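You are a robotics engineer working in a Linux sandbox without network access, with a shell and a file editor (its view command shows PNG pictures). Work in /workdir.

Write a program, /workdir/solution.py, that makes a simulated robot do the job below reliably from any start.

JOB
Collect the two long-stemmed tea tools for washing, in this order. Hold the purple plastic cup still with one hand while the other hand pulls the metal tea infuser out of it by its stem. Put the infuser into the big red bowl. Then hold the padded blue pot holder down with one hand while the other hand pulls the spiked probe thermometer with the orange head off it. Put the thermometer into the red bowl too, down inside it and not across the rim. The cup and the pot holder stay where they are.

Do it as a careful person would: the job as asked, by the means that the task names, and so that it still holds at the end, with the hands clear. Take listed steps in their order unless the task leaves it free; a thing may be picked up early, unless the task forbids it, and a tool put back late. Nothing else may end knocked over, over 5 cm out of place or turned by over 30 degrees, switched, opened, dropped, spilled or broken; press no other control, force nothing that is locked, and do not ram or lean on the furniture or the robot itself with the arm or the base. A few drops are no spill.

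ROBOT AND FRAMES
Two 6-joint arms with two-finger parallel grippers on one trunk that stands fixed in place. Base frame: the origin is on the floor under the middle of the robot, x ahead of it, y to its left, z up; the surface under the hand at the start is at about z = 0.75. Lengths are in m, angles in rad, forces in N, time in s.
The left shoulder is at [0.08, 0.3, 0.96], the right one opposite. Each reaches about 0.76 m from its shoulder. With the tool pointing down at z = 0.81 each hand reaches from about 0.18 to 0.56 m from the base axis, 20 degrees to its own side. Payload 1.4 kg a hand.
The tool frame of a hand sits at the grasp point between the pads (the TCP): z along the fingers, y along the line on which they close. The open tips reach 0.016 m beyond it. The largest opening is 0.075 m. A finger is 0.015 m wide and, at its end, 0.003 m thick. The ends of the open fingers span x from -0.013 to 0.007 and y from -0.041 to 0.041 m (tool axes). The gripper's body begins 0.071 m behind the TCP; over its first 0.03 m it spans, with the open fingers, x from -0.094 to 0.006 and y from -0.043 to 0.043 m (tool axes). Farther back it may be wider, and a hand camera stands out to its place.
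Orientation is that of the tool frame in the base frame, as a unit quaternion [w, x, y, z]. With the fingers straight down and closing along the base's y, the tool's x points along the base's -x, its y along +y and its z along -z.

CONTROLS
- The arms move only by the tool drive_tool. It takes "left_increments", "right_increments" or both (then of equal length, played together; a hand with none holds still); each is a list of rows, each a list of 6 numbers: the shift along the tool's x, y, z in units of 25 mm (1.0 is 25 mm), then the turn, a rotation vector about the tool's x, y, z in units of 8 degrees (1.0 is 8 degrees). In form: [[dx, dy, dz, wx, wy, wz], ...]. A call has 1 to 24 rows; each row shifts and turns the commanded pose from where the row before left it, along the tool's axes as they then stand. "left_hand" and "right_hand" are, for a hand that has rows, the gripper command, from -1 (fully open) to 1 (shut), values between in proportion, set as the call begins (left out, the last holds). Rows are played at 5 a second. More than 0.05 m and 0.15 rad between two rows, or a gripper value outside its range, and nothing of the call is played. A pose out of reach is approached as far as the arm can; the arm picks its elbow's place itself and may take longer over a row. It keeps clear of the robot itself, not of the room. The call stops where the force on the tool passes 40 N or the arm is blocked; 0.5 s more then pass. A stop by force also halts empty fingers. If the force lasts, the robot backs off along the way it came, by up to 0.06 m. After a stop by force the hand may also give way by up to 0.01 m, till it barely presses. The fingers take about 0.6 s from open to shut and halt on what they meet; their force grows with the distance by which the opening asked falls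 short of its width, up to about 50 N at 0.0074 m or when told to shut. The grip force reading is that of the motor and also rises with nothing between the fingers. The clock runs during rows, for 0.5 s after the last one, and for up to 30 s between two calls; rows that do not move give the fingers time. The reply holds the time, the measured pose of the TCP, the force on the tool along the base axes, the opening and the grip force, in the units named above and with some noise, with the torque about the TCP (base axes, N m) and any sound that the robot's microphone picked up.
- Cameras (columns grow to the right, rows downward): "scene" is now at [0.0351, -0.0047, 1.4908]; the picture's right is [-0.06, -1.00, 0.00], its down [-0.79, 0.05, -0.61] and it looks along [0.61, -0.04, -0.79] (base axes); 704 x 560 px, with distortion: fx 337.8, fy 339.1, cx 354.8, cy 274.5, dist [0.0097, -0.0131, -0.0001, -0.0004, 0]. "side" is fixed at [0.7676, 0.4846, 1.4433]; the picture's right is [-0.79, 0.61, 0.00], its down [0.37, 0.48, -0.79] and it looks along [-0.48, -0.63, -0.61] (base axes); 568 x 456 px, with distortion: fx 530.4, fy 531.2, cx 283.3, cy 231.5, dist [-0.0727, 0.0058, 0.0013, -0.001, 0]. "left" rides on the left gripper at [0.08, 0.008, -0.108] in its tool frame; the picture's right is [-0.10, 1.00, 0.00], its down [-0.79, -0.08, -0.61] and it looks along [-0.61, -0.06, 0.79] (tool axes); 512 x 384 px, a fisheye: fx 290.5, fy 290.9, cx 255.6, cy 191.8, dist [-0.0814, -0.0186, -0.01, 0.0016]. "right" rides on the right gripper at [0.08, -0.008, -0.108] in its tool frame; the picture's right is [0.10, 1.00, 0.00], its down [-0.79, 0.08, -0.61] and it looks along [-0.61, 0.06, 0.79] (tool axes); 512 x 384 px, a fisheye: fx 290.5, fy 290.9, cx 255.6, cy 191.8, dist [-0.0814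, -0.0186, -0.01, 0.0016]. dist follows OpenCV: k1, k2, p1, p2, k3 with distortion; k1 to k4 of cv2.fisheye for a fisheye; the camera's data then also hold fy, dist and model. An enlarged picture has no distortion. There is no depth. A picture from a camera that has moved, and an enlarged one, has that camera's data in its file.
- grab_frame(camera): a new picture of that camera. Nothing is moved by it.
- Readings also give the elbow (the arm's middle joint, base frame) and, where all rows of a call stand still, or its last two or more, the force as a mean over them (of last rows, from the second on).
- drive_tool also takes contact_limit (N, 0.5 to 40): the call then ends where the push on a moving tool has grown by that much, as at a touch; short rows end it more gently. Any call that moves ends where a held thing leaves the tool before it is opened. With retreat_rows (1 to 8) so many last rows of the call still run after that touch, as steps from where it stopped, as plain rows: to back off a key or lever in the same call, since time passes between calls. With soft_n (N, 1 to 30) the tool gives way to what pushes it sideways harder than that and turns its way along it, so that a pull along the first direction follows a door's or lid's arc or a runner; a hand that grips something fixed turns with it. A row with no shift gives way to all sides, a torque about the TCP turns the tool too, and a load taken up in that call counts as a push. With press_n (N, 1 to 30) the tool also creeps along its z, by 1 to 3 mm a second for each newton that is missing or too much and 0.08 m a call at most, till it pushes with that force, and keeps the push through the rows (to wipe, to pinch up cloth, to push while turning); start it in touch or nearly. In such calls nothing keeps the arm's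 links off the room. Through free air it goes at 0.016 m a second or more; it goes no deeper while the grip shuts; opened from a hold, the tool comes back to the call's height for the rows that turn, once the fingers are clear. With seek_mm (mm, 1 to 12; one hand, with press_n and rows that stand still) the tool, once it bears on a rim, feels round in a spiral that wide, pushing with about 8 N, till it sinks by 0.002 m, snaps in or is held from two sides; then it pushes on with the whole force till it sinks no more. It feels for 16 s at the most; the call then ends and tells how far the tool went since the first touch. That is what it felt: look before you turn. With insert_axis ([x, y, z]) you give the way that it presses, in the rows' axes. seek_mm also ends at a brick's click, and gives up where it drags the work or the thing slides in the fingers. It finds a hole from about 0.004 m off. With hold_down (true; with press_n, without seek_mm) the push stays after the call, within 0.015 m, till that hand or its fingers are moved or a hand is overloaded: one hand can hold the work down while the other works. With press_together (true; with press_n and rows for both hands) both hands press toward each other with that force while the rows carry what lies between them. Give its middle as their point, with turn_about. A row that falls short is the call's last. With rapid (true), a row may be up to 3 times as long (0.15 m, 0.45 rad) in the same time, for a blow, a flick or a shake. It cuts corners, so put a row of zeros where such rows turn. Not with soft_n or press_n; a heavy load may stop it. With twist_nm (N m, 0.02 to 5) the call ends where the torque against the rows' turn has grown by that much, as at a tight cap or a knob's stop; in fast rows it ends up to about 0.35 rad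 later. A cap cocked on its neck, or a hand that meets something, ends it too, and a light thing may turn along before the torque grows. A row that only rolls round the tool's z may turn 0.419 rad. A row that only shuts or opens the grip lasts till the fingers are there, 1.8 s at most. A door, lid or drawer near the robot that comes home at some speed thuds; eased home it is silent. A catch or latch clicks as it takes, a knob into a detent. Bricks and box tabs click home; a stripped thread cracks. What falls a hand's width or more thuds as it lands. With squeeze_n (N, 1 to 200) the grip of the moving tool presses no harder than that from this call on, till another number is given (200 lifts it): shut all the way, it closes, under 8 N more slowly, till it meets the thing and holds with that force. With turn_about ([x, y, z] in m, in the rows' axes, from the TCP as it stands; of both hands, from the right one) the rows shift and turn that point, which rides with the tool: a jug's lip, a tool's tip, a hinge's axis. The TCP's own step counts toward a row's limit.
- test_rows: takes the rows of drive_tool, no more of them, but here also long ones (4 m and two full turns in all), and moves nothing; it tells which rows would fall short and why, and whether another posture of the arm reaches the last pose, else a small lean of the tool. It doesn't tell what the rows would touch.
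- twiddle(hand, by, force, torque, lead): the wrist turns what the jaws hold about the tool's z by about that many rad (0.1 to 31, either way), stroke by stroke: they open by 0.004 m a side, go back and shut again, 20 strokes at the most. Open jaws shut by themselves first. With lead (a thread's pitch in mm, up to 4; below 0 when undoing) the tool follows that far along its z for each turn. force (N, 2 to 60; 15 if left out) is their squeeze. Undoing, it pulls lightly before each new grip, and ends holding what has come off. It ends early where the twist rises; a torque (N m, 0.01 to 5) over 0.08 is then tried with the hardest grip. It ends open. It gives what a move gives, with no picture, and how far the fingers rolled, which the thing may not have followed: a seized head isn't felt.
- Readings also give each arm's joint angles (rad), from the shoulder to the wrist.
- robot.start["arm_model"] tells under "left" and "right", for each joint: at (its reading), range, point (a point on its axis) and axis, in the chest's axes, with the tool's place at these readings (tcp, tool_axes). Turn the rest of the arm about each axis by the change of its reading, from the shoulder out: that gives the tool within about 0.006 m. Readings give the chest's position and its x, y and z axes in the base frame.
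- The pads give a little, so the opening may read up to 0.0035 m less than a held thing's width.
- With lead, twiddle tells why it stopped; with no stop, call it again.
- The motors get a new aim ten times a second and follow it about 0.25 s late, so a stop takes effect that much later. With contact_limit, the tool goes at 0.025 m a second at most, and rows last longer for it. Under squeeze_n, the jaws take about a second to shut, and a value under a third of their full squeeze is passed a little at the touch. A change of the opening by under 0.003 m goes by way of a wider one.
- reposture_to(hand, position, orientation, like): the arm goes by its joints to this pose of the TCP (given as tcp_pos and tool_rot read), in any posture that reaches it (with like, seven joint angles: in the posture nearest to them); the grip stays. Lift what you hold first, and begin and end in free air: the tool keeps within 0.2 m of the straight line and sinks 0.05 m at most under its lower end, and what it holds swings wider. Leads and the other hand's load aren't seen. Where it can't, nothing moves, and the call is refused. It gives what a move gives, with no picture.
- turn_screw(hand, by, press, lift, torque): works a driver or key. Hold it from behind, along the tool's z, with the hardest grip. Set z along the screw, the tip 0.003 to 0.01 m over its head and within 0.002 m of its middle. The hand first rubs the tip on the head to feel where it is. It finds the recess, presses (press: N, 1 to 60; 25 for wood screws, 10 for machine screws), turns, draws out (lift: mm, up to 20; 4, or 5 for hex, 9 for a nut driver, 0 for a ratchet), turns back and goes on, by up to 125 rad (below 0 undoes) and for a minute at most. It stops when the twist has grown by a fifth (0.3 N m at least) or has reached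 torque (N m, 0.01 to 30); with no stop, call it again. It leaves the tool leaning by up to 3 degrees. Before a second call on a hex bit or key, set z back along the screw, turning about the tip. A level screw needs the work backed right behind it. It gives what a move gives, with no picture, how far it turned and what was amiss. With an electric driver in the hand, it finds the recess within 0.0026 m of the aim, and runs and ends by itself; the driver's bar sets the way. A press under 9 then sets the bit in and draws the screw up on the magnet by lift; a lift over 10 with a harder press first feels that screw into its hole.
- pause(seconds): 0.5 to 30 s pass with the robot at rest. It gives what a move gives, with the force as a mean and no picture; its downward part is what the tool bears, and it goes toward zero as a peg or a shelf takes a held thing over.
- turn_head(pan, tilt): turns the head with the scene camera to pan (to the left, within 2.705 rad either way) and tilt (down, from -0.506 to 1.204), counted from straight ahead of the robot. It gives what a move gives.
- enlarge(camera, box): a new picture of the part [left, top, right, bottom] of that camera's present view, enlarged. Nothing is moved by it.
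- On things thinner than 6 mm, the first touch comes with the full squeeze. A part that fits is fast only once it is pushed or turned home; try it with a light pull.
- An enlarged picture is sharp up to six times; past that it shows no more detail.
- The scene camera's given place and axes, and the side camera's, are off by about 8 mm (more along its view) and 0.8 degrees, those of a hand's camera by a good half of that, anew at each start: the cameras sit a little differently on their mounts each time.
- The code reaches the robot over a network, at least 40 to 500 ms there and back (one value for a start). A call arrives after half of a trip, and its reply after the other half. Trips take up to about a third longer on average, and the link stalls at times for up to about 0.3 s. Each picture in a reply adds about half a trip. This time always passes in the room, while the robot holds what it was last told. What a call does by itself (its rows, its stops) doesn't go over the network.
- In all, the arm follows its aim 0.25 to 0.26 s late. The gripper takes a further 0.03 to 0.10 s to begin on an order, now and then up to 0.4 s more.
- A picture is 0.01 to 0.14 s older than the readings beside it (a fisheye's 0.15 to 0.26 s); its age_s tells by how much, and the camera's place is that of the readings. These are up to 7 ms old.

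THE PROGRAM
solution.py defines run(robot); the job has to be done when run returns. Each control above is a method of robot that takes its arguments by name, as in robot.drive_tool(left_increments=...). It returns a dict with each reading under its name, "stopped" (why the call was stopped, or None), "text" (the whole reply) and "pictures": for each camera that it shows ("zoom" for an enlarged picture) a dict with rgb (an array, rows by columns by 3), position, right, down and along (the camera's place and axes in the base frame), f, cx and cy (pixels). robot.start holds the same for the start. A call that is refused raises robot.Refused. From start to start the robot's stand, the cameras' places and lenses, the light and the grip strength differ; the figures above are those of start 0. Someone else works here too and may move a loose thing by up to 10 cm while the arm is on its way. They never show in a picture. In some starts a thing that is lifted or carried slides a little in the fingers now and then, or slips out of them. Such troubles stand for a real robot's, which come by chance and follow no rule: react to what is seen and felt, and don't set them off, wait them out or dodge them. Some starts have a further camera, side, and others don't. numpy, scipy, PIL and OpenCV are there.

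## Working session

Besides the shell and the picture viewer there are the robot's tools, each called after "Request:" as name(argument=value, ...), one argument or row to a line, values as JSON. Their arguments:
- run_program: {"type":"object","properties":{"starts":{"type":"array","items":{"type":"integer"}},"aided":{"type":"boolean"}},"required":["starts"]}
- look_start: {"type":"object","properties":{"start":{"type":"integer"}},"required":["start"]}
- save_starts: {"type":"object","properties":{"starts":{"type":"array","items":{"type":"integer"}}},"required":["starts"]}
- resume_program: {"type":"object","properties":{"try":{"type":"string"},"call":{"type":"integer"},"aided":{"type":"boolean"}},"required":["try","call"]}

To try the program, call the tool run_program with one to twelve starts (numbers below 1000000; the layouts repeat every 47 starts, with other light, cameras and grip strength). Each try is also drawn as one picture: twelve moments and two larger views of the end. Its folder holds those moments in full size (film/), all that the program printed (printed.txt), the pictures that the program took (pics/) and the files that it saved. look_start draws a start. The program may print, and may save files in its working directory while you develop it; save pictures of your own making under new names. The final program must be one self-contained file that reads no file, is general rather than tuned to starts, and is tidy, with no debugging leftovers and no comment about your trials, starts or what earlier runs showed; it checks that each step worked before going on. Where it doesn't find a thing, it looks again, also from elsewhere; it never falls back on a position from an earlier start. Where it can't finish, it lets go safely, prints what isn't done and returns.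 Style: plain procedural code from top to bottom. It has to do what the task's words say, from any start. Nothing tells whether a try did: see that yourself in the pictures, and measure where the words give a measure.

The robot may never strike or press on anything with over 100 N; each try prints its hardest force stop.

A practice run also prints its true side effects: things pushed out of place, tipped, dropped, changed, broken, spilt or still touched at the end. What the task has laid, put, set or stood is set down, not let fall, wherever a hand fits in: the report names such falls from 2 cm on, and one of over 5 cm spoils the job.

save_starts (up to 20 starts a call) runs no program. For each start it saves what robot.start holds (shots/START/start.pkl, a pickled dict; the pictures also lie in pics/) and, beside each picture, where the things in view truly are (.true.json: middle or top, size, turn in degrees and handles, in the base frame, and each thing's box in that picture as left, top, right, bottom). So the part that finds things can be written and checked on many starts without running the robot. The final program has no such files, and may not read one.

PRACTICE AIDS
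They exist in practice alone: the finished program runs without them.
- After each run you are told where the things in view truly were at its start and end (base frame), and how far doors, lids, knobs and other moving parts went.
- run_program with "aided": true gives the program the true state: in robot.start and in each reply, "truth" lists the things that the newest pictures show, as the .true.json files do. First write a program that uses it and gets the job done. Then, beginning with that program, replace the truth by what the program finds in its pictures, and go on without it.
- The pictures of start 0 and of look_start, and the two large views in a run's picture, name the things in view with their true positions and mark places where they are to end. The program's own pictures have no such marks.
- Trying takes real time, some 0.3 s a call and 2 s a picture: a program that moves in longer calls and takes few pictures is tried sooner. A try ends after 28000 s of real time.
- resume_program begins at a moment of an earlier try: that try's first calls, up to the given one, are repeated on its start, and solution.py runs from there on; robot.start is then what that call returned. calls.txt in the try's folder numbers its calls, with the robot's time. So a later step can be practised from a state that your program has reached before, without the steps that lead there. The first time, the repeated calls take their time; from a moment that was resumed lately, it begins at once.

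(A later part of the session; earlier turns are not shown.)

```bash
cd /workdir && ls && ls dev runs && cat dev/lib.py
```

```text
dev
pics
runs
shots
solution.py
start0
dev:
col.py
e1.py
e2.py
e3.py
e4.py
g0.png
g1.png
g2.png
g3.png
g4.png
g5.png
handeye.py
lib.py
lib2.py
m.png
m0.png
m1.png
m2.png
main.py
mont.py
shape.py
summ.py

runs:
002_start0
003_start0
004_start1
004_start5
005_start1
005_start3
006_start10
006_start6
006_start9
import numpy as np, cv2
from scipy.spatial.transform import Rotation as Rot
from scipy.optimize import least_squares
UP=np.array([0,0,1.0])
S={}
def unit(v):
    v=np.asarray(v,float); return v/np.linalg.norm(v)
def rotv(v): return Rot.from_rotvec(v).as_matrix()
def logr(R): return Rot.from_matrix(R).as_rotvec()
def pose(hand,r=None):
    r=r or S['now']
    w,x,y,z=r[hand+'_tool_rot']
    return np.array(r[hand+'_tcp_pos'],float),Rot.from_quat([x,y,z,w]).as_matrix()
def tool(heading,pitch,roll=0.0):
    h,p,r=np.radians([heading,pitch,roll])
    z=np.array([np.cos(p)*np.cos(h),np.cos(p)*np.sin(h),-np.sin(p)])
    y=np.array([-np.sin(h),np.cos(h),0])
    return np.column_stack([np.cross(y,z),y,z])@rotv([0,0,r])
def fk(hand,q,full=False):
    m=S['model'][hand]
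    R=np.eye(3);t=np.zeros(3);pts=[];axs=[]
    for k in (0,1,3,4,5,6):
        a=np.array(m['axis'][k]);c=np.array(m['point'][k])
        pts.append(R@c+t+S['chest']);axs.append(R@a)
        Q=cv2.Rodrigues(unit(a)*(q[k]-m['at'][k]))[0]
        t=t+R@(c-Q@c);R=R@Q
    p=R@np.array(m['tcp'])+t+S['chest'];T=R@np.array(m['tool_axes']).T
    return (p,T,np.array(pts),np.array(axs)) if full else (p,T)
def ik(hand,p,R,q0=None):
    m=S['model'][hand];idx=[0,1,3,4,5,6]
    q=np.array(q0 if q0 is not None else m['at'],float)
    lo,hi=np.array(m['range']).T
    for it in range(60):
        pp,T,pts,axs=fk(hand,q,True)
        e=np.r_[p-pp,0.2*logr(R@T.T)]
        if np.linalg.norm(e)<2e-4: break
        J=np.vstack([np.cross(axs,pp-pts).T,0.2*axs.T])
        d=np.linalg.solve(J.T@J+2e-5*np.eye(6),J.T@e)
        q[idx]+=d*min(1,0.35/np.abs(d).max())
        q=np.clip(q,lo,hi)
    return q,np.linalg.norm(e),np.min(np.minimum(q-lo,hi-q)[idx])
def init(start):
    S['now']=start;S['model']=start['arm_model'];S['chest']=np.array(start['chest position'])
def rows_to(p,R,targets,step=0.025,turn=0.11):
    rows=[]
    for tp,tR in targets:
        w=logr(R.T@tR);d=tp-p
        n=max(1,int(np.ceil(max(np.linalg.norm(d)/step,np.linalg.norm(w)/turn))))
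        for i in range(n):
            rows.append(list(R.T@d/n/0.025)+list(w/n/np.radians(8)))
            R=R@rotv(w/n)
        p=tp
    return [[float(x) for x in r] for r in rows]
def move(robot,hand,targets,step=0.025,grip=None,**kw):
    rows=rows_to(*pose(hand),targets,step)
    for i in range(0,len(rows),24):
        a={hand+'_increments':rows[i:i+24]}
        if grip is not None:a[hand+'_hand']=grip
        S['now']=robot.drive_tool(**a,**kw)
        if S['now']['stopped']:
            print('stopped',S['now']['stopped']);break
    return S['now']
def axes(c): return np.array([c['right'],c['down'],c['along']],float)
def project(c,P):
    Q=(np.atleast_2d(P)-c['position'])@axes(c).T
    fy=c.get('fy',c['f']);mod=c.get('model')
    if mod=='fisheye':
        r=np.hypot(Q[:,0],Q[:,1])+1e-12;th=np.arctan2(r,Q[:,2]);k=c['dist']
        s=th*(1+k[0]*th**2+k[1]*th**4+k[2]*th**6+k[3]*th**8)/r
        x,y=Q[:,0]*s,Q[:,1]*s
    else:
        x,y=Q[:,0]/Q[:,2],Q[:,1]/Q[:,2]
        if mod:
            k1,k2,p1,p2,k3=c['dist'];r2=x*x+y*y;s=1+k1*r2+k2*r2**2+k3*r2**3
            x,y=x*s+2*p1*x*y+p2*(r2+2*x*x),y*s+p1*(r2+2*y*y)+2*p2*x*y
    return np.column_stack([c['f']*x+c['cx'],fy*y+c['cy']])
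def rays(c,uv):
    uv=np.atleast_2d(np.asarray(uv,float));fy=c.get('fy',c['f']);mod=c.get('model')
    x=(uv[:,0]-c['cx'])/c['f'];y=(uv[:,1]-c['cy'])/fy
    if mod=='fisheye':
        k=c['dist'];t=np.linspace(0,1.45,600);d=t*(1+k[0]*t**2+k[1]*t**4+k[2]*t**6+k[3]*t**8)
        n=np.argmax(d)+1;r=np.hypot(x,y)+1e-12;th=np.interp(r,d[:n],t[:n])
        Q=np.column_stack([x/r*np.sin(th),y/r*np.sin(th),np.cos(th)])
    else:
        if mod:
            x,y=cv2.undistortPoints(np.column_stack([x,y])[:,None],np.eye(3),np.array(c['dist'],float))[:,0].T
        Q=np.column_stack([x,y,np.ones_like(x)]);Q/=np.linalg.norm(Q,axis=1)[:,None]
    return Q@axes(c)
def on_plane(c,uv,z):
    d=rays(c,uv);return c['position']+d*((z-c['position'][2])/d[:,2])[:,None]
def zoom(robot,cam,c,P,size):
    u,v=project(c,P)[0];r=size*c['f']/np.linalg.norm(P-c['position'])
    H,W=c['rgb'].shape[:2];a=W/H
    return robot.enlarge(camera=cam,box=[int(max(0,u-r*a)),int(max(0,v-r)),int(min(W,u+r*a)),int(min(H,v+r))])['pictures']['zoom']
def chroma(c):
    g=np.log(cv2.GaussianBlur(c['rgb'].astype(np.float32),(0,0),0.9)+6)
    return g[...,0]-g[...,1],g[...,2]-g[...,1]
def colour_mask(c,name):
    a,b=chroma(c)
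    m={'purple':(a>0.1)&(b>0.2),'red':a>0.65,'blue':(a<-0.1)&(b>0.22)}[name]
    return cv2.morphologyEx(m.astype(np.uint8),cv2.MORPH_OPEN,np.ones((3,3),np.uint8))
def lathe(profile,n=36):
    t=np.arange(n)*2*np.pi/n
    return np.vstack([np.column_stack([r*np.cos(t),r*np.sin(t),np.full(n,z)]) for r,z in profile])
def stadium(lx,ly,r,zs):
    t=(np.arange(32)+0.5)*2*np.pi/32
    x=np.sign(np.cos(t))*(lx/2-r)+r*np.cos(t);y=np.sign(np.sin(t))*(ly/2-r)+r*np.sin(t)
    return np.vstack([np.column_stack([x,y,np.full(32,z)]) for z in zs])
def outside(dirs,pts):
    w=unit(dirs.mean(0));e=unit(np.cross(w,[0.3,0.5,0.8]));B=np.array([e,np.cross(w,e)])
    q=(pts@B.T)/np.maximum(pts@w,1e-3)[:,None]
    h=pts[cv2.convexHull(q.astype(np.float32),returnPoints=False)[:,0]]
    n=np.cross(h,np.roll(h,-1,0));n/=np.linalg.norm(n,axis=1)[:,None]+1e-15
    n*=-np.sign(n@pts.mean(0))[:,None]
    return (dirs@n.T).max(1)
FINGER=np.array([[0.0072,0.0392,0.0161],[0.0097,0.043,-0.0146],[0.0098,0.0579,-0.0514],[-0.0038,0.0372,0.0155],[-0.0464,0.0392,-0.033]])
def in_tool(c,hand,r=None):
    p,R=pose(hand,r)
    return dict(c,position=R.T@(c['position']-p),**{k:R.T@c[k] for k in('right','down','along')})
def placed(c,p,R):
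    return dict(c,position=p+R@c['position'],**{k:R@c[k] for k in('right','down','along')})
def hand_eye(c):
    g=cv2.GaussianBlur(np.log(c['rgb'].astype(np.float32)+12),(0,0),1.2)
    g=np.dstack([g.mean(2),3*(g[...,0]-g[...,1]),2*(g[...,1]-g[...,2])])
    G=cv2.Sobel(g,cv2.CV_32F,1,0,scale=1/8),cv2.Sobel(g,cv2.CV_32F,0,1,scale=1/8)
    A=[];T=[]
    for s in(1,-1):
        V=FINGER*[1,s,1]
        for a,b,n in[(0,1,12),(1,2,16),(0,3,5),(3,4,18)]:
            for t in(np.arange(n)+.5)/n:A.append(V[a]+t*(V[b]-V[a]));T.append(unit(V[b]-V[a]))
    A=np.array(A);t=project(c,A+0.001*np.array(T))-project(c,A);t/=np.linalg.norm(t,axis=1)[:,None]
    best=np.zeros(3)
    for step,n in((0.0012,12),(0.0003,6)):
        k=np.arange(-n,n+1)*step
        sh=best+np.stack(np.meshgrid(k,k,k),-1).reshape(-1,3)
        uv=project(c,(A[None]-sh[:,None]).reshape(-1,3)).reshape(len(sh),-1,2).astype(np.float32)
        gx,gy=[cv2.remap(g,uv[...,0],uv[...,1],cv2.INTER_LINEAR) for g in G]
        s=np.sqrt(np.linalg.norm(gx*t[:,1,None]-gy*t[:,0,None],axis=2)).mean(1);best=sh[s.argmax()]
    return best,s.max()
def own_mask(c,width):
    m=np.zeros(c['rgb'].shape[:2],np.uint8);d=(width-0.075)/2
    for s in(1,-1):
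        P=(np.vstack([FINGER,[[0.0098,0.062,-0.066],[0.0098,0.04,-0.066],[-0.09,0.04,-0.066],[-0.09,0.062,-0.066]]])+[0,d,0])*[1,s,1]
        cv2.fillConvexPoly(m,cv2.convexHull(project(c,P).round().astype(np.int32)),1)
    m[int(project(c,[0.01,0,-0.06])[0,1]):]=1
    v,u=np.indices(m.shape);m[np.hypot(u-c['cx'],v-c['cy'])>275]=1
    return cv2.dilate(m,np.ones((9,9),np.uint8))
def outline(c,colour,near,radius,hidden=None):
    m=colour_mask(c,colour)
    n,lab,st,cen=cv2.connectedComponentsWithStats(m)
    d=near-c['position'];lim=np.arcsin(min(0.95,radius/np.linalg.norm(d)))
    ok=[k for k in range(1,n) if st[k,4]>25 and np.arccos(min(1,rays(c,cen[k])[0]@unit(d)))<lim]
    if not ok:return None
    k=max(ok,key=lambda k:st[k,4])
    uv=max(cv2.findContours((lab==k).astype(np.uint8),cv2.RETR_EXTERNAL,cv2.CHAIN_APPROX_NONE)[0],key=len)[:,0]
    D=rays(c,uv);keep=outside(D,D)*c['f']>-2.5
    H,W=m.shape
    keep&=(uv[:,0]>1)&(uv[:,1]>1)&(uv[:,0]<W-2)&(uv[:,1]<H-2)
    if hidden is not None:keep&=hidden[uv[:,1],uv[:,0]]==0
    return uv[keep]
```

```bash
cd /workdir && cat dev/lib2.py && cat dev/main.py && cat dev/e3.py && cat dev/mont.py
```

```text
JOINTS=[0,1,3,4,5,6]
def joints(hand,r=None): return np.array((r or S['now'])[hand+'_joint angles'],float)
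def band(hand,q):
    p,_,pts,_=fk(hand,q,True)
    reach=np.linalg.norm((pts[4]-pts[1])[:2])
    return np.array([0.0035,0.028*reach,0,0.006,0.006,0.004,0.003])
def ik2(hand,p,R,q0=None):
    m=S['model'][hand]
    q=np.array(q0 if q0 is not None else m['at'],float)
    lo,hi=np.array(m['range']).T+[[0.1],[-0.1]];lo[3]=0.5;lo[5]=0.25;hi[5]=2.9;lo[2]=hi[2]=0
    for it in range(30):
        pp,T,pts,axs=fk(hand,q,True)
        e=np.r_[p-pp,0.2*logr(R@T.T)]
        if np.linalg.norm(e)<1e-4: return q
        J=np.vstack([np.cross(axs,pp-pts).T,0.2*axs.T])
        d=np.linalg.solve(J.T@J+1e-5*np.eye(6),J.T@e)
        q[JOINTS]+=d*min(1,0.4/np.abs(d).max())
        q=np.clip(q,lo,hi)
    return None
def fine_joints(hand):
    q=joints(hand)
    return q
def drive(robot,hand,goals,step=0.025,grip=None,**kw):
    q=joints(hand);slack=S.setdefault('slack',{}).setdefault(hand,np.zeros(7))
    path=[]
    for g in goals:
        (a,A),(b,B)=fk(hand,q),fk(hand,g)
        n=int(np.ceil(max(np.linalg.norm(b-a)/step,np.linalg.norm(logr(A.T@B))/(4*step),np.abs(g-q).max()/(8*step),1)))
        path+=[q+(g-q)*(i+1)/n for i in range(n)];q=g
    q=joints(hand);aim=q+slack;rows=[];aims=[]
    for g in path:
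        b=band(hand,g);slack=np.clip(slack+12*(g-q),-b,b);q=g
        for r in rows_to(*fk(hand,aim),[fk(hand,g+slack)],0.045,0.14):rows.append(r);aims.append(g+slack)
        aim=g+slack
    for i in range(0,len(rows),24):
        a={hand+'_increments':rows[i:i+24]}
        if grip is not None:a[hand+'_hand']=grip
        S['now']=robot.drive_tool(**a,**kw)
        if S['now']['stopped']:
            print('stopped',S['now']['stopped']);break
    S['raw']=aim-joints(hand)
    S['slack'][hand]=np.clip(aim-joints(hand),-b,b)
def run(robot):
    import pickle
    init(robot.start)
    t={x['name']:np.array(x['centre']) for x in robot.start['truth'] if 'centre' in x}
    cup=t['purple plastic cup']*[1,1,0];bowl=t['popcorn bowl']*[1,1,0];pad=t['pot holder']*[1,1,0]
    log=[];mv=[]
    def go(h,p,R,n=2,step=0.025):
        g=ik2(h,p,R,joints(h))
        if g is None:print('no ik',h,p);return
        for k in range(n):
            q0=joints(h);drive(robot,h,[g],step)
            a,b=pose(h);print(h,k,'err',np.round((a-p)*1000,1),np.degrees(logr(b@R.T)).round(1),'dq',((joints(h)-g)*1000).round()[JOINTS],'mv',((g-q0)*1000).round()[JOINTS])
            mv.append((h,q0,g,joints(h),S['raw']))
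    def snap(*hs):
        for h in hs:
            log.append((h,robot.grab_frame(camera=h)['pictures'][h],{k:v for k,v in S['now'].items() if k not in('pictures','truth')}))
    def hd(h): return np.array([np.cos(np.radians(h)),np.sin(np.radians(h)),0])
    for h in('left','right'): log.append((h,robot.start['pictures'][h],{k:v for k,v in S['now'].items() if k!='pictures'}))
    go('right',np.array([0.40,-0.3,0.98]),tool(0,80),1)
    go('left',np.array([0.42,0.3,0.97]),tool(0,80),1)
    go('left',cup-0.15*hd(-62)+0.92*UP,tool(-62,45));snap('left')
    go('left',cup-0.09*hd(-68)+0.84*UP,tool(-68,28));snap('left')
    go('left',cup-0.06*hd(-68)+0.825*UP,tool(-68,22),step=0.01);snap('left')
    go('left',cup-0.15*hd(-62)+0.95*UP,tool(-62,45),1)
    go('left',pad+[0,0.02,0.92],tool(-90,72));snap('left')
    go('left',pad+[0,0.03,0.84],tool(-90,72),step=0.01);snap('left')
    go('left',pad+[0,0.03,0.97],tool(-90,72),1)
    go('left',bowl-0.01*hd(-45)+0.97*UP,tool(-45,57));snap('left')
    go('left',bowl-0.04*hd(-45)+0.91*UP,tool(-45,57));snap('left')
    go('left',bowl-0.04*hd(-45)+0.98*UP,tool(-45,57),1)
    go('left',np.array([0.42,0.35,0.97]),tool(0,70),1)
    go('right',cup-0.24*hd(33)+1.0*UP,tool(33,55));snap('right')
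    go('right',cup-0.12*hd(33)+0.95*UP,tool(33,38));snap('right')
    go('right',cup-0.04*hd(33)+0.97*UP,tool(33,22));snap('right')
    go('right',cup+0.0*hd(33)+0.975*UP,tool(33,8))
    go('right',cup+0.0*hd(33)+0.945*UP,tool(33,8),step=0.01);snap('right')
    go('right',cup+0.0*hd(33)+1.0*UP,tool(33,8),1)
    go('right',bowl+0.03*hd(45)+0.99*UP,tool(45,62));snap('right')
    go('right',pad+[-0.065,-0.055,0.98],tool(20,55),1)
    go('right',pad+[-0.065,-0.055,0.86],tool(20,55));snap('right')
    go('right',pad+[-0.065,-0.055,0.98],tool(20,55),1)
    pickle.dump((log,robot.start['truth'],mv),open('log.pkl','wb'))
import pickle,sys
sys.path.insert(0,'dev')
from lib import *
from PIL import Image,ImageDraw
CUP=lathe([(0.0263,0),(0.036,0.095)])
ims=[]
for run in sys.argv[1:]:
  log,truth=pickle.load(open(f'runs/{run}/log.pkl','rb'))
  t={x['name']:np.array(x['centre']) for x in truth if 'centre' in x}
  cup=np.r_[t['purple plastic cup'][:2],0.75];bowl=np.r_[t['popcorn bowl'][:2],0.754]
  he={}
  for h,c,r in log:
    if h=='side':continue
    c=in_tool(c,h,r)
    e=hand_eye(c)
    if h not in he: he[h]=e[0]
    c['position']=c['position']+he[h];p,R=pose(h,r);hid=own_mask(c,r[h+'_gripper_width'])
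    uv=outline(placed(c,p,R),'purple',cup+0.05*UP,0.1,hid)
    print(h,'handeye',np.round(e[0]*1000,1),round(e[1],2),end=' ')
    if uv is None or len(uv)<100:print();continue
    D=rays(c,uv[::2])
    def res(v):
        Rt=rotv([v[3],v[4],0])@R
        return np.r_[outside(D,(CUP+cup+v[:3]-p)@Rt-c['position'])*c['f'],v[:3]/0.03,v[3:]/0.07]
    o=least_squares(res,np.zeros(5),loss='soft_l1',x_scale=0.01);o=least_squares(res,o.x,loss='cauchy',x_scale=0.01)
    print('d',np.round(o.x[:3]*1000,1),'tilt',np.degrees(o.x[3:]).round(1),'n',len(uv),'res',np.median(abs(o.fun)).round(2),'dist',np.linalg.norm(p[:2]-cup[:2]).round(3))
    ub=outline(placed(c,p,R),'red',bowl+0.05*UP,0.15,hid)
    if h=='left' and ub is not None and len(ub)>200:
        Rt=rotv([o.x[3],o.x[4],0])@R;DB=rays(c,ub);zs=[0,0.015,0.03,0.05,0.075]
        def res(v): return np.r_[outside(DB,(lathe(list(zip(v[5:],zs))+[(0.11,0.101)])+bowl+v[:3]-p)@(rotv([v[3],v[4],0])@Rt)-c['position'])*c['f'],v[3:5]/0.01]
        b=least_squares(res,[0,0,0,0,0,0.05,0.067,0.082,0.095,0.105],loss='soft_l1',x_scale=0.01);print('      bowl',(b.x*1000).round(1),np.median(abs(b.fun)).round(2))
import sys
from PIL import Image, ImageDraw
out=sys.argv[1]; cols=int(sys.argv[2]); w=int(sys.argv[3]); fs=sys.argv[4:]
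ims=[Image.open(f).convert('RGB') for f in fs]
ims=[i.resize((w,int(i.height*w/i.width)),Image.LANCZOS) for i in ims]
h=max(i.height for i in ims)
W=Image.new('RGB',(cols*w,h*((len(ims)+cols-1)//cols)))
for k,(i,f) in enumerate(zip(ims,fs)):
    ImageDraw.Draw(i).text((4,4),'/'.join([f.split('/')[1] if '/' in f else '',f.split('/')[-1]]),fill='yellow')
    W.paste(i,((k%cols)*w,(k//cols)*h))
W.save(out)
```

View /workdir/start0/pics/000_scene.png

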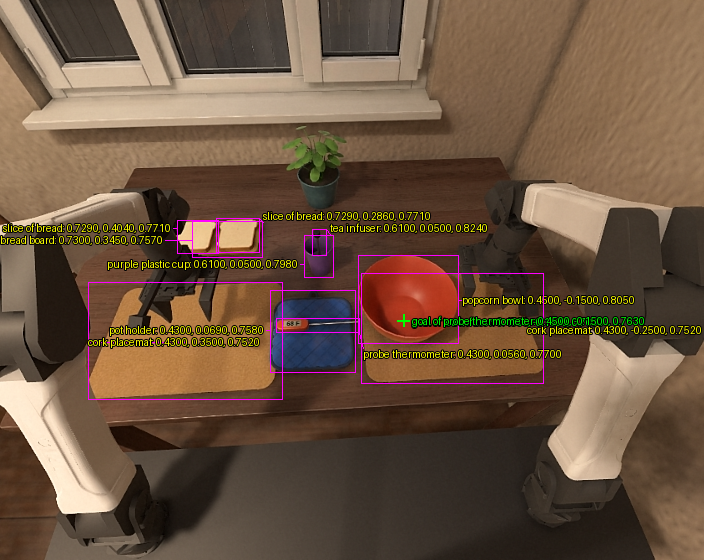

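```bash
cd /workdir && ls runs/006_start6 runs/006_start6/pics && cat runs/006_start6/printed.txt && python3 dev/mont.py dev/m.png 4 512 runs/006_start6/pics/*.png && cat shots/6/pics/000_scene.true.json | head -150
```

```text
runs/006_start6:
calls.txt
film
film.png
log.pkl
pics
printed.txt
solution.py

runs/006_start6/pics:
000_left.json
000_left.png
000_right.json
000_right.png
000_scene.json
000_scene.png
000_side.json
000_side.png
006_left.json
006_left.png
009_left.json
009_left.png
013_left.json
013_left.png
018_left.json
018_left.png
021_left.json
021_left.png
026_left.json
026_left.png
030_left.json
030_left.png
036_right.json
036_right.png
039_right.json
039_right.png
043_right.json
043_right.png
049_right.json
049_right.png
050_right.json
050_right.png
055_right.json
055_right.png
right 0 err [-0.1  1.2  0.1] [0.2 0.2 0.2] dq [ 2.  3. -4.  3. -4. -0.] mv [   2. -202. -121.  149.   -7.    3.]
left 0 err [-0.8  0.1 -1.4] [-0.1  0.1  0.1] dq [-2.  1.  6. -3. -2.  2.] mv [  -5. -121. -184.  135.   -9.    3.]
left 0 err [-0.5  0.1 -0.5] [ 0.2 -0.1  0.1] dq [ 1. -5. 11. -8.  1.  1.] mv [ -118.   486.  -472.  -189.  -718. -1073.]
left 1 err [2.1 1.  0.7] [-0.  -0.3  0. ] dq [ -0.   8. -15.   4.  -1.  -1.] mv [ -1.   5. -11.   8.  -1.  -1.]
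left 0 err [3.3 1.1 2.8] [ 0.4 -0.6  0.2] dq [  1.   2. -16.   4.   8.  -1.] mv [  23.  186.  124. -450. -289.   62.]
left 1 err [ 1.6 -0.3  2.3] [-0.3 -0.2 -0. ] dq [-1.  0. -7. -2. -4.  5.] mv [-1. -2. 16. -4. -8.  1.]
left 0 err [-2.5 -1.2 -3.3] [-0.5  0.9 -0.2] dq [ 0.  9. -2.  6. -8.  2.] mv [  35.   37.   85. -287.  -62.  160.]
left 1 err [-3.  -0.4 -5.4] [-0.4  0.7 -0. ] dq [ -2.   5.  14. -13.  -5.   7.] mv [-0. -9.  2. -6.  8. -2.]
left 0 err [-3.5  1.4  1.2] [-0.3 -0.4 -0.2] dq [ -6. -24.  40. -15.  -8.  -9.] mv [ -55. -224. -342.  876.  361. -233.]
left 0 err [3.6 1.3 5.4] [ 0.3 -1.4  0.3] dq [  0. -11.  -3.  -9.  12.   3.] mv [ 363. -196.  345.  120.  423. -242.]
left 1 err [-0.3  1.6  3.2] [ 0.3 -0.5  0.1] dq [ -1. -10.   4.   0.   6.  -1.] mv [ -0.  11.   3.   9. -12.  -3.]
left 0 err [0.8 1.2 2.5] [ 0.2 -0.3 -0.1] dq [-1. -4. -2.  4.  5. -3.] mv [ -22.   64.  231. -282.   -8.  -23.]
left 1 err [-0.1  0.  -0.6] [ 0.2 -0.1 -0.2] dq [ 2. -3.  7. -6.  3. -1.] mv [ 1.  4.  2. -4. -5.  3.]
left 0 err [ 0.4  1.6 -3.4] [-0.1  0.4 -0.1] dq [-5.  6.  2. -0. -4. -7.] mv [  -2.  -42. -454.  499.   -3.    1.]
left 0 err [ 1.7 -1.1  1.6] [-0.5 -0.2  0. ] dq [ -1.   4. -10.  -1.  -4.   3.] mv [ 448.  179. -238. -453.  241. 1245.]
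left 1 err [-0.4  1.4  0.8] [-0.   0.1  0.1] dq [-1. -3. -2.  6. -2.  2.] mv [ 1. -4. 10.  1.  4. -3.]
left 0 err [ 1.1 -2.4 -0.1] [-0.1  0.1  0.2] dq [  2.  10. -17.   7.   2.   6.] mv [  -7. -167.  531. -364.   -2.   -8.]
left 1 err [-0.4 -0.3 -0.2] [-0.  -0.3 -0.1] dq [ 2. -4.  9. -9.  2. -3.] mv [ -2. -10.  17.  -7.  -2.  -6.]
left 0 err [-0.3  2.6 -4.6] [0.1 0.1 0. ] dq [ -3.  -9.  33. -21.  -3.  -5.] mv [  -2.    4. -288.  288.   -2.    3.]
left 0 err [0.8 1.2 4.2] [-0.3 -0.1 -0.1] dq [ -7.   1. -18.  16. -11.  -5.] mv [-791. -445.  594.   75.   28.  -17.]
right 0 err [-1.6 -1.6 -1.9] [-0.2  0.4  0. ] dq [-3. -5. 10.  0. -3. -1.] mv [ 686.  293. -399. -325.   68.   92.]
right 1 err [1.3 1.1 0.1] [ 0.2 -0.   0.1] dq [-1.  5. -9.  0. -1.  2.] mv [  3.   5. -10.  -0.   3.   1.]
right 0 err [1.  0.8 0.4] [ 0.  -0.3 -0.2] dq [ 1.  5. -5. -3.  6. -1.] mv [ -15.  273. -101. -466.   13.  -34.]
right 1 err [-1.1 -0.6 -2.2] [-0.   0.1  0.1] dq [-1. -2. 10. -5. -1. -1.] mv [-1. -5.  5.  3. -6.  1.]
right 0 err [ 0.8  0.7 -1.1] [-0.3  0.1 -0.2] dq [  2.  14. -26.  15.   7.  -2.] mv [  -7.  241. -326. -198.    7.  -26.]
right 1 err [ 2.5 -0.3 -1.7] [ 0.  -0.2 -0.1] dq [ -4.  14. -16.   1.  -0.  -2.] mv [ -2. -14.  26. -15.  -7.   2.]
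right 0 err [-2.   0.  -1.5] [ 0.3  0.  -0.4] dq [  3. -14.  34. -22.   9.   7.] mv [   1.  112.  -36. -320.    3.  -19.]
right 1 err [ 1.4 -0.4  0. ] [-0.  -0.6 -0.4] dq [ -1.   1.   5. -14.   7.  -5.] mv [ -3.  14. -34.  22.  -9.  -7.]
right 0 err [-1.4  1.6 -1.4] [-0.3  0.1  0.4] dq [ 1.  2. -2.  3. -7. -3.] mv [  1.  16.  80. -88.  -7.   5.]
right 1 err [ 1.3 -1.1  1.7] [-0.1  0.1  0. ] dq [ -2.   3. -14.  13.  -1.  -2.] mv [-1. -2.  2. -3.  7.  3.]
no ik right [0.66 0.15 1.  ]
no ik right [ 0.5212132 -0.0287868  0.99     ]
right 0 err [-0.4 -1.  -3.3] [-0.6  0.5  0.3] dq [-1.  9. -9. 10. -6. -8.] mv [ 261. -401.   35. 1263.  232.  476.]
right 0 err [-0.9 -0.5 -2.2] [ 0.1  0.2 -0.2] dq [ 1.  0.  9. -7. -2.  3.] mv [   1.  -21.  511. -501.    6.    8.]
right 1 err [ 0.7 -3.6 -2. ] [-0.3  0.3 -0.5] dq [-5.  0.  8.  1.  3.  3.] mv [-1. -0. -9.  7.  2. -3.]
right 0 err [-0.3 -1.9 -1.5] [-0.3 -0.  -0. ] dq [-1. -7. 19. -8.  1. -1.] mv [   5.   12. -510.  490.   -3.   -3.]
{"time_s": 0.0, "things": [{"name": "purple plastic cup", "centre": [0.66, 0.15, 0.798], "size": [0.072, 0.072, 0.095], "yaw": -90.0, "tilt": 0, "foot_top_z": [0.75, 0.845], "box": [371, 160, 396, 200]}, {"name": "tea infuser", "centre": [0.66, 0.15, 0.824], "size": [0.04, 0.039, 0.14], "yaw": -90.0, "tilt": 0, "foot_top_z": [0.754, 0.894], "box": [378, 154, 388, 179]}, {"name": "popcorn bowl", "top": [0.5, -0.05, 0.76], "size": [0.09, 0.09], "yaw": -90.0}, {"name": "pot holder", "centre": [0.48, 0.169, 0.758], "size": [0.182, 0.201, 0.012], "yaw": -90.0, "tilt": 1, "foot_top_z": [0.75, 0.765], "box": [314, 207, 393, 274]}, {"name": "probe thermometer", "centre": [0.48, 0.156, 0.77], "size": [0.192, 0.028, 0.016], "yaw": -90.0, "tilt": 0, "foot_top_z": [0.762, 0.779], "box": [328, 221, 393, 245]}, {"name":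 "popcorn bowl", "centre": [0.5, -0.05, 0.805], "size": [0.22, 0.22, 0.101], "yaw": -90.0, "tilt": 0, "foot_top_z": [0.754, 0.855], "box": [398, 197, 487, 276]}, {"name": "cork placemat", "centre": [0.48, 0.45, 0.752], "size": [0.4, 0.28, 0.004], "yaw": -90.0, "tilt": 0, "foot_top_z": [0.75, 0.754], "box": [220, 163, 343, 267]}, {"name": "cork placemat", "centre": [0.48, -0.15, 0.752], "size": [0.4, 0.28, 0.004], "yaw": -90.0, "tilt": 0, "foot_top_z": [0.75, 0.754], "box": [384, 232, 544, 341]}, {"name": "slice of bread", "centre": [0.779, 0.386, 0.771], "corners": [[0.825, 0.335, 0.774], [0.828, 0.433, 0.771], [0.726, 0.429, 0.775], [0.728, 0.34, 0.774]], "top_z": 0.777, "box": [308, 130, 343, 160]}, {"name": "bread board", "centre": [0.78, 0.445, 0.757], "size": [0.24, 0.125, 0.014], "yaw": -90.0, "tilt": 0, "foot_top_z": [0.75, 0.764], "box": [270, 137, 347, 164]}, {"name": "slice of bread", "centre": [0.779, 0.504, 0.771], "corners": [[0.825, 0.453, 0.774], [0.828, 0.551, 0.771], [0.726, 0.547, 0.775], [0.728, 0.458, 0.774]], "top_z": 0.777, "box": [272, 136, 278, 147]}]}
```

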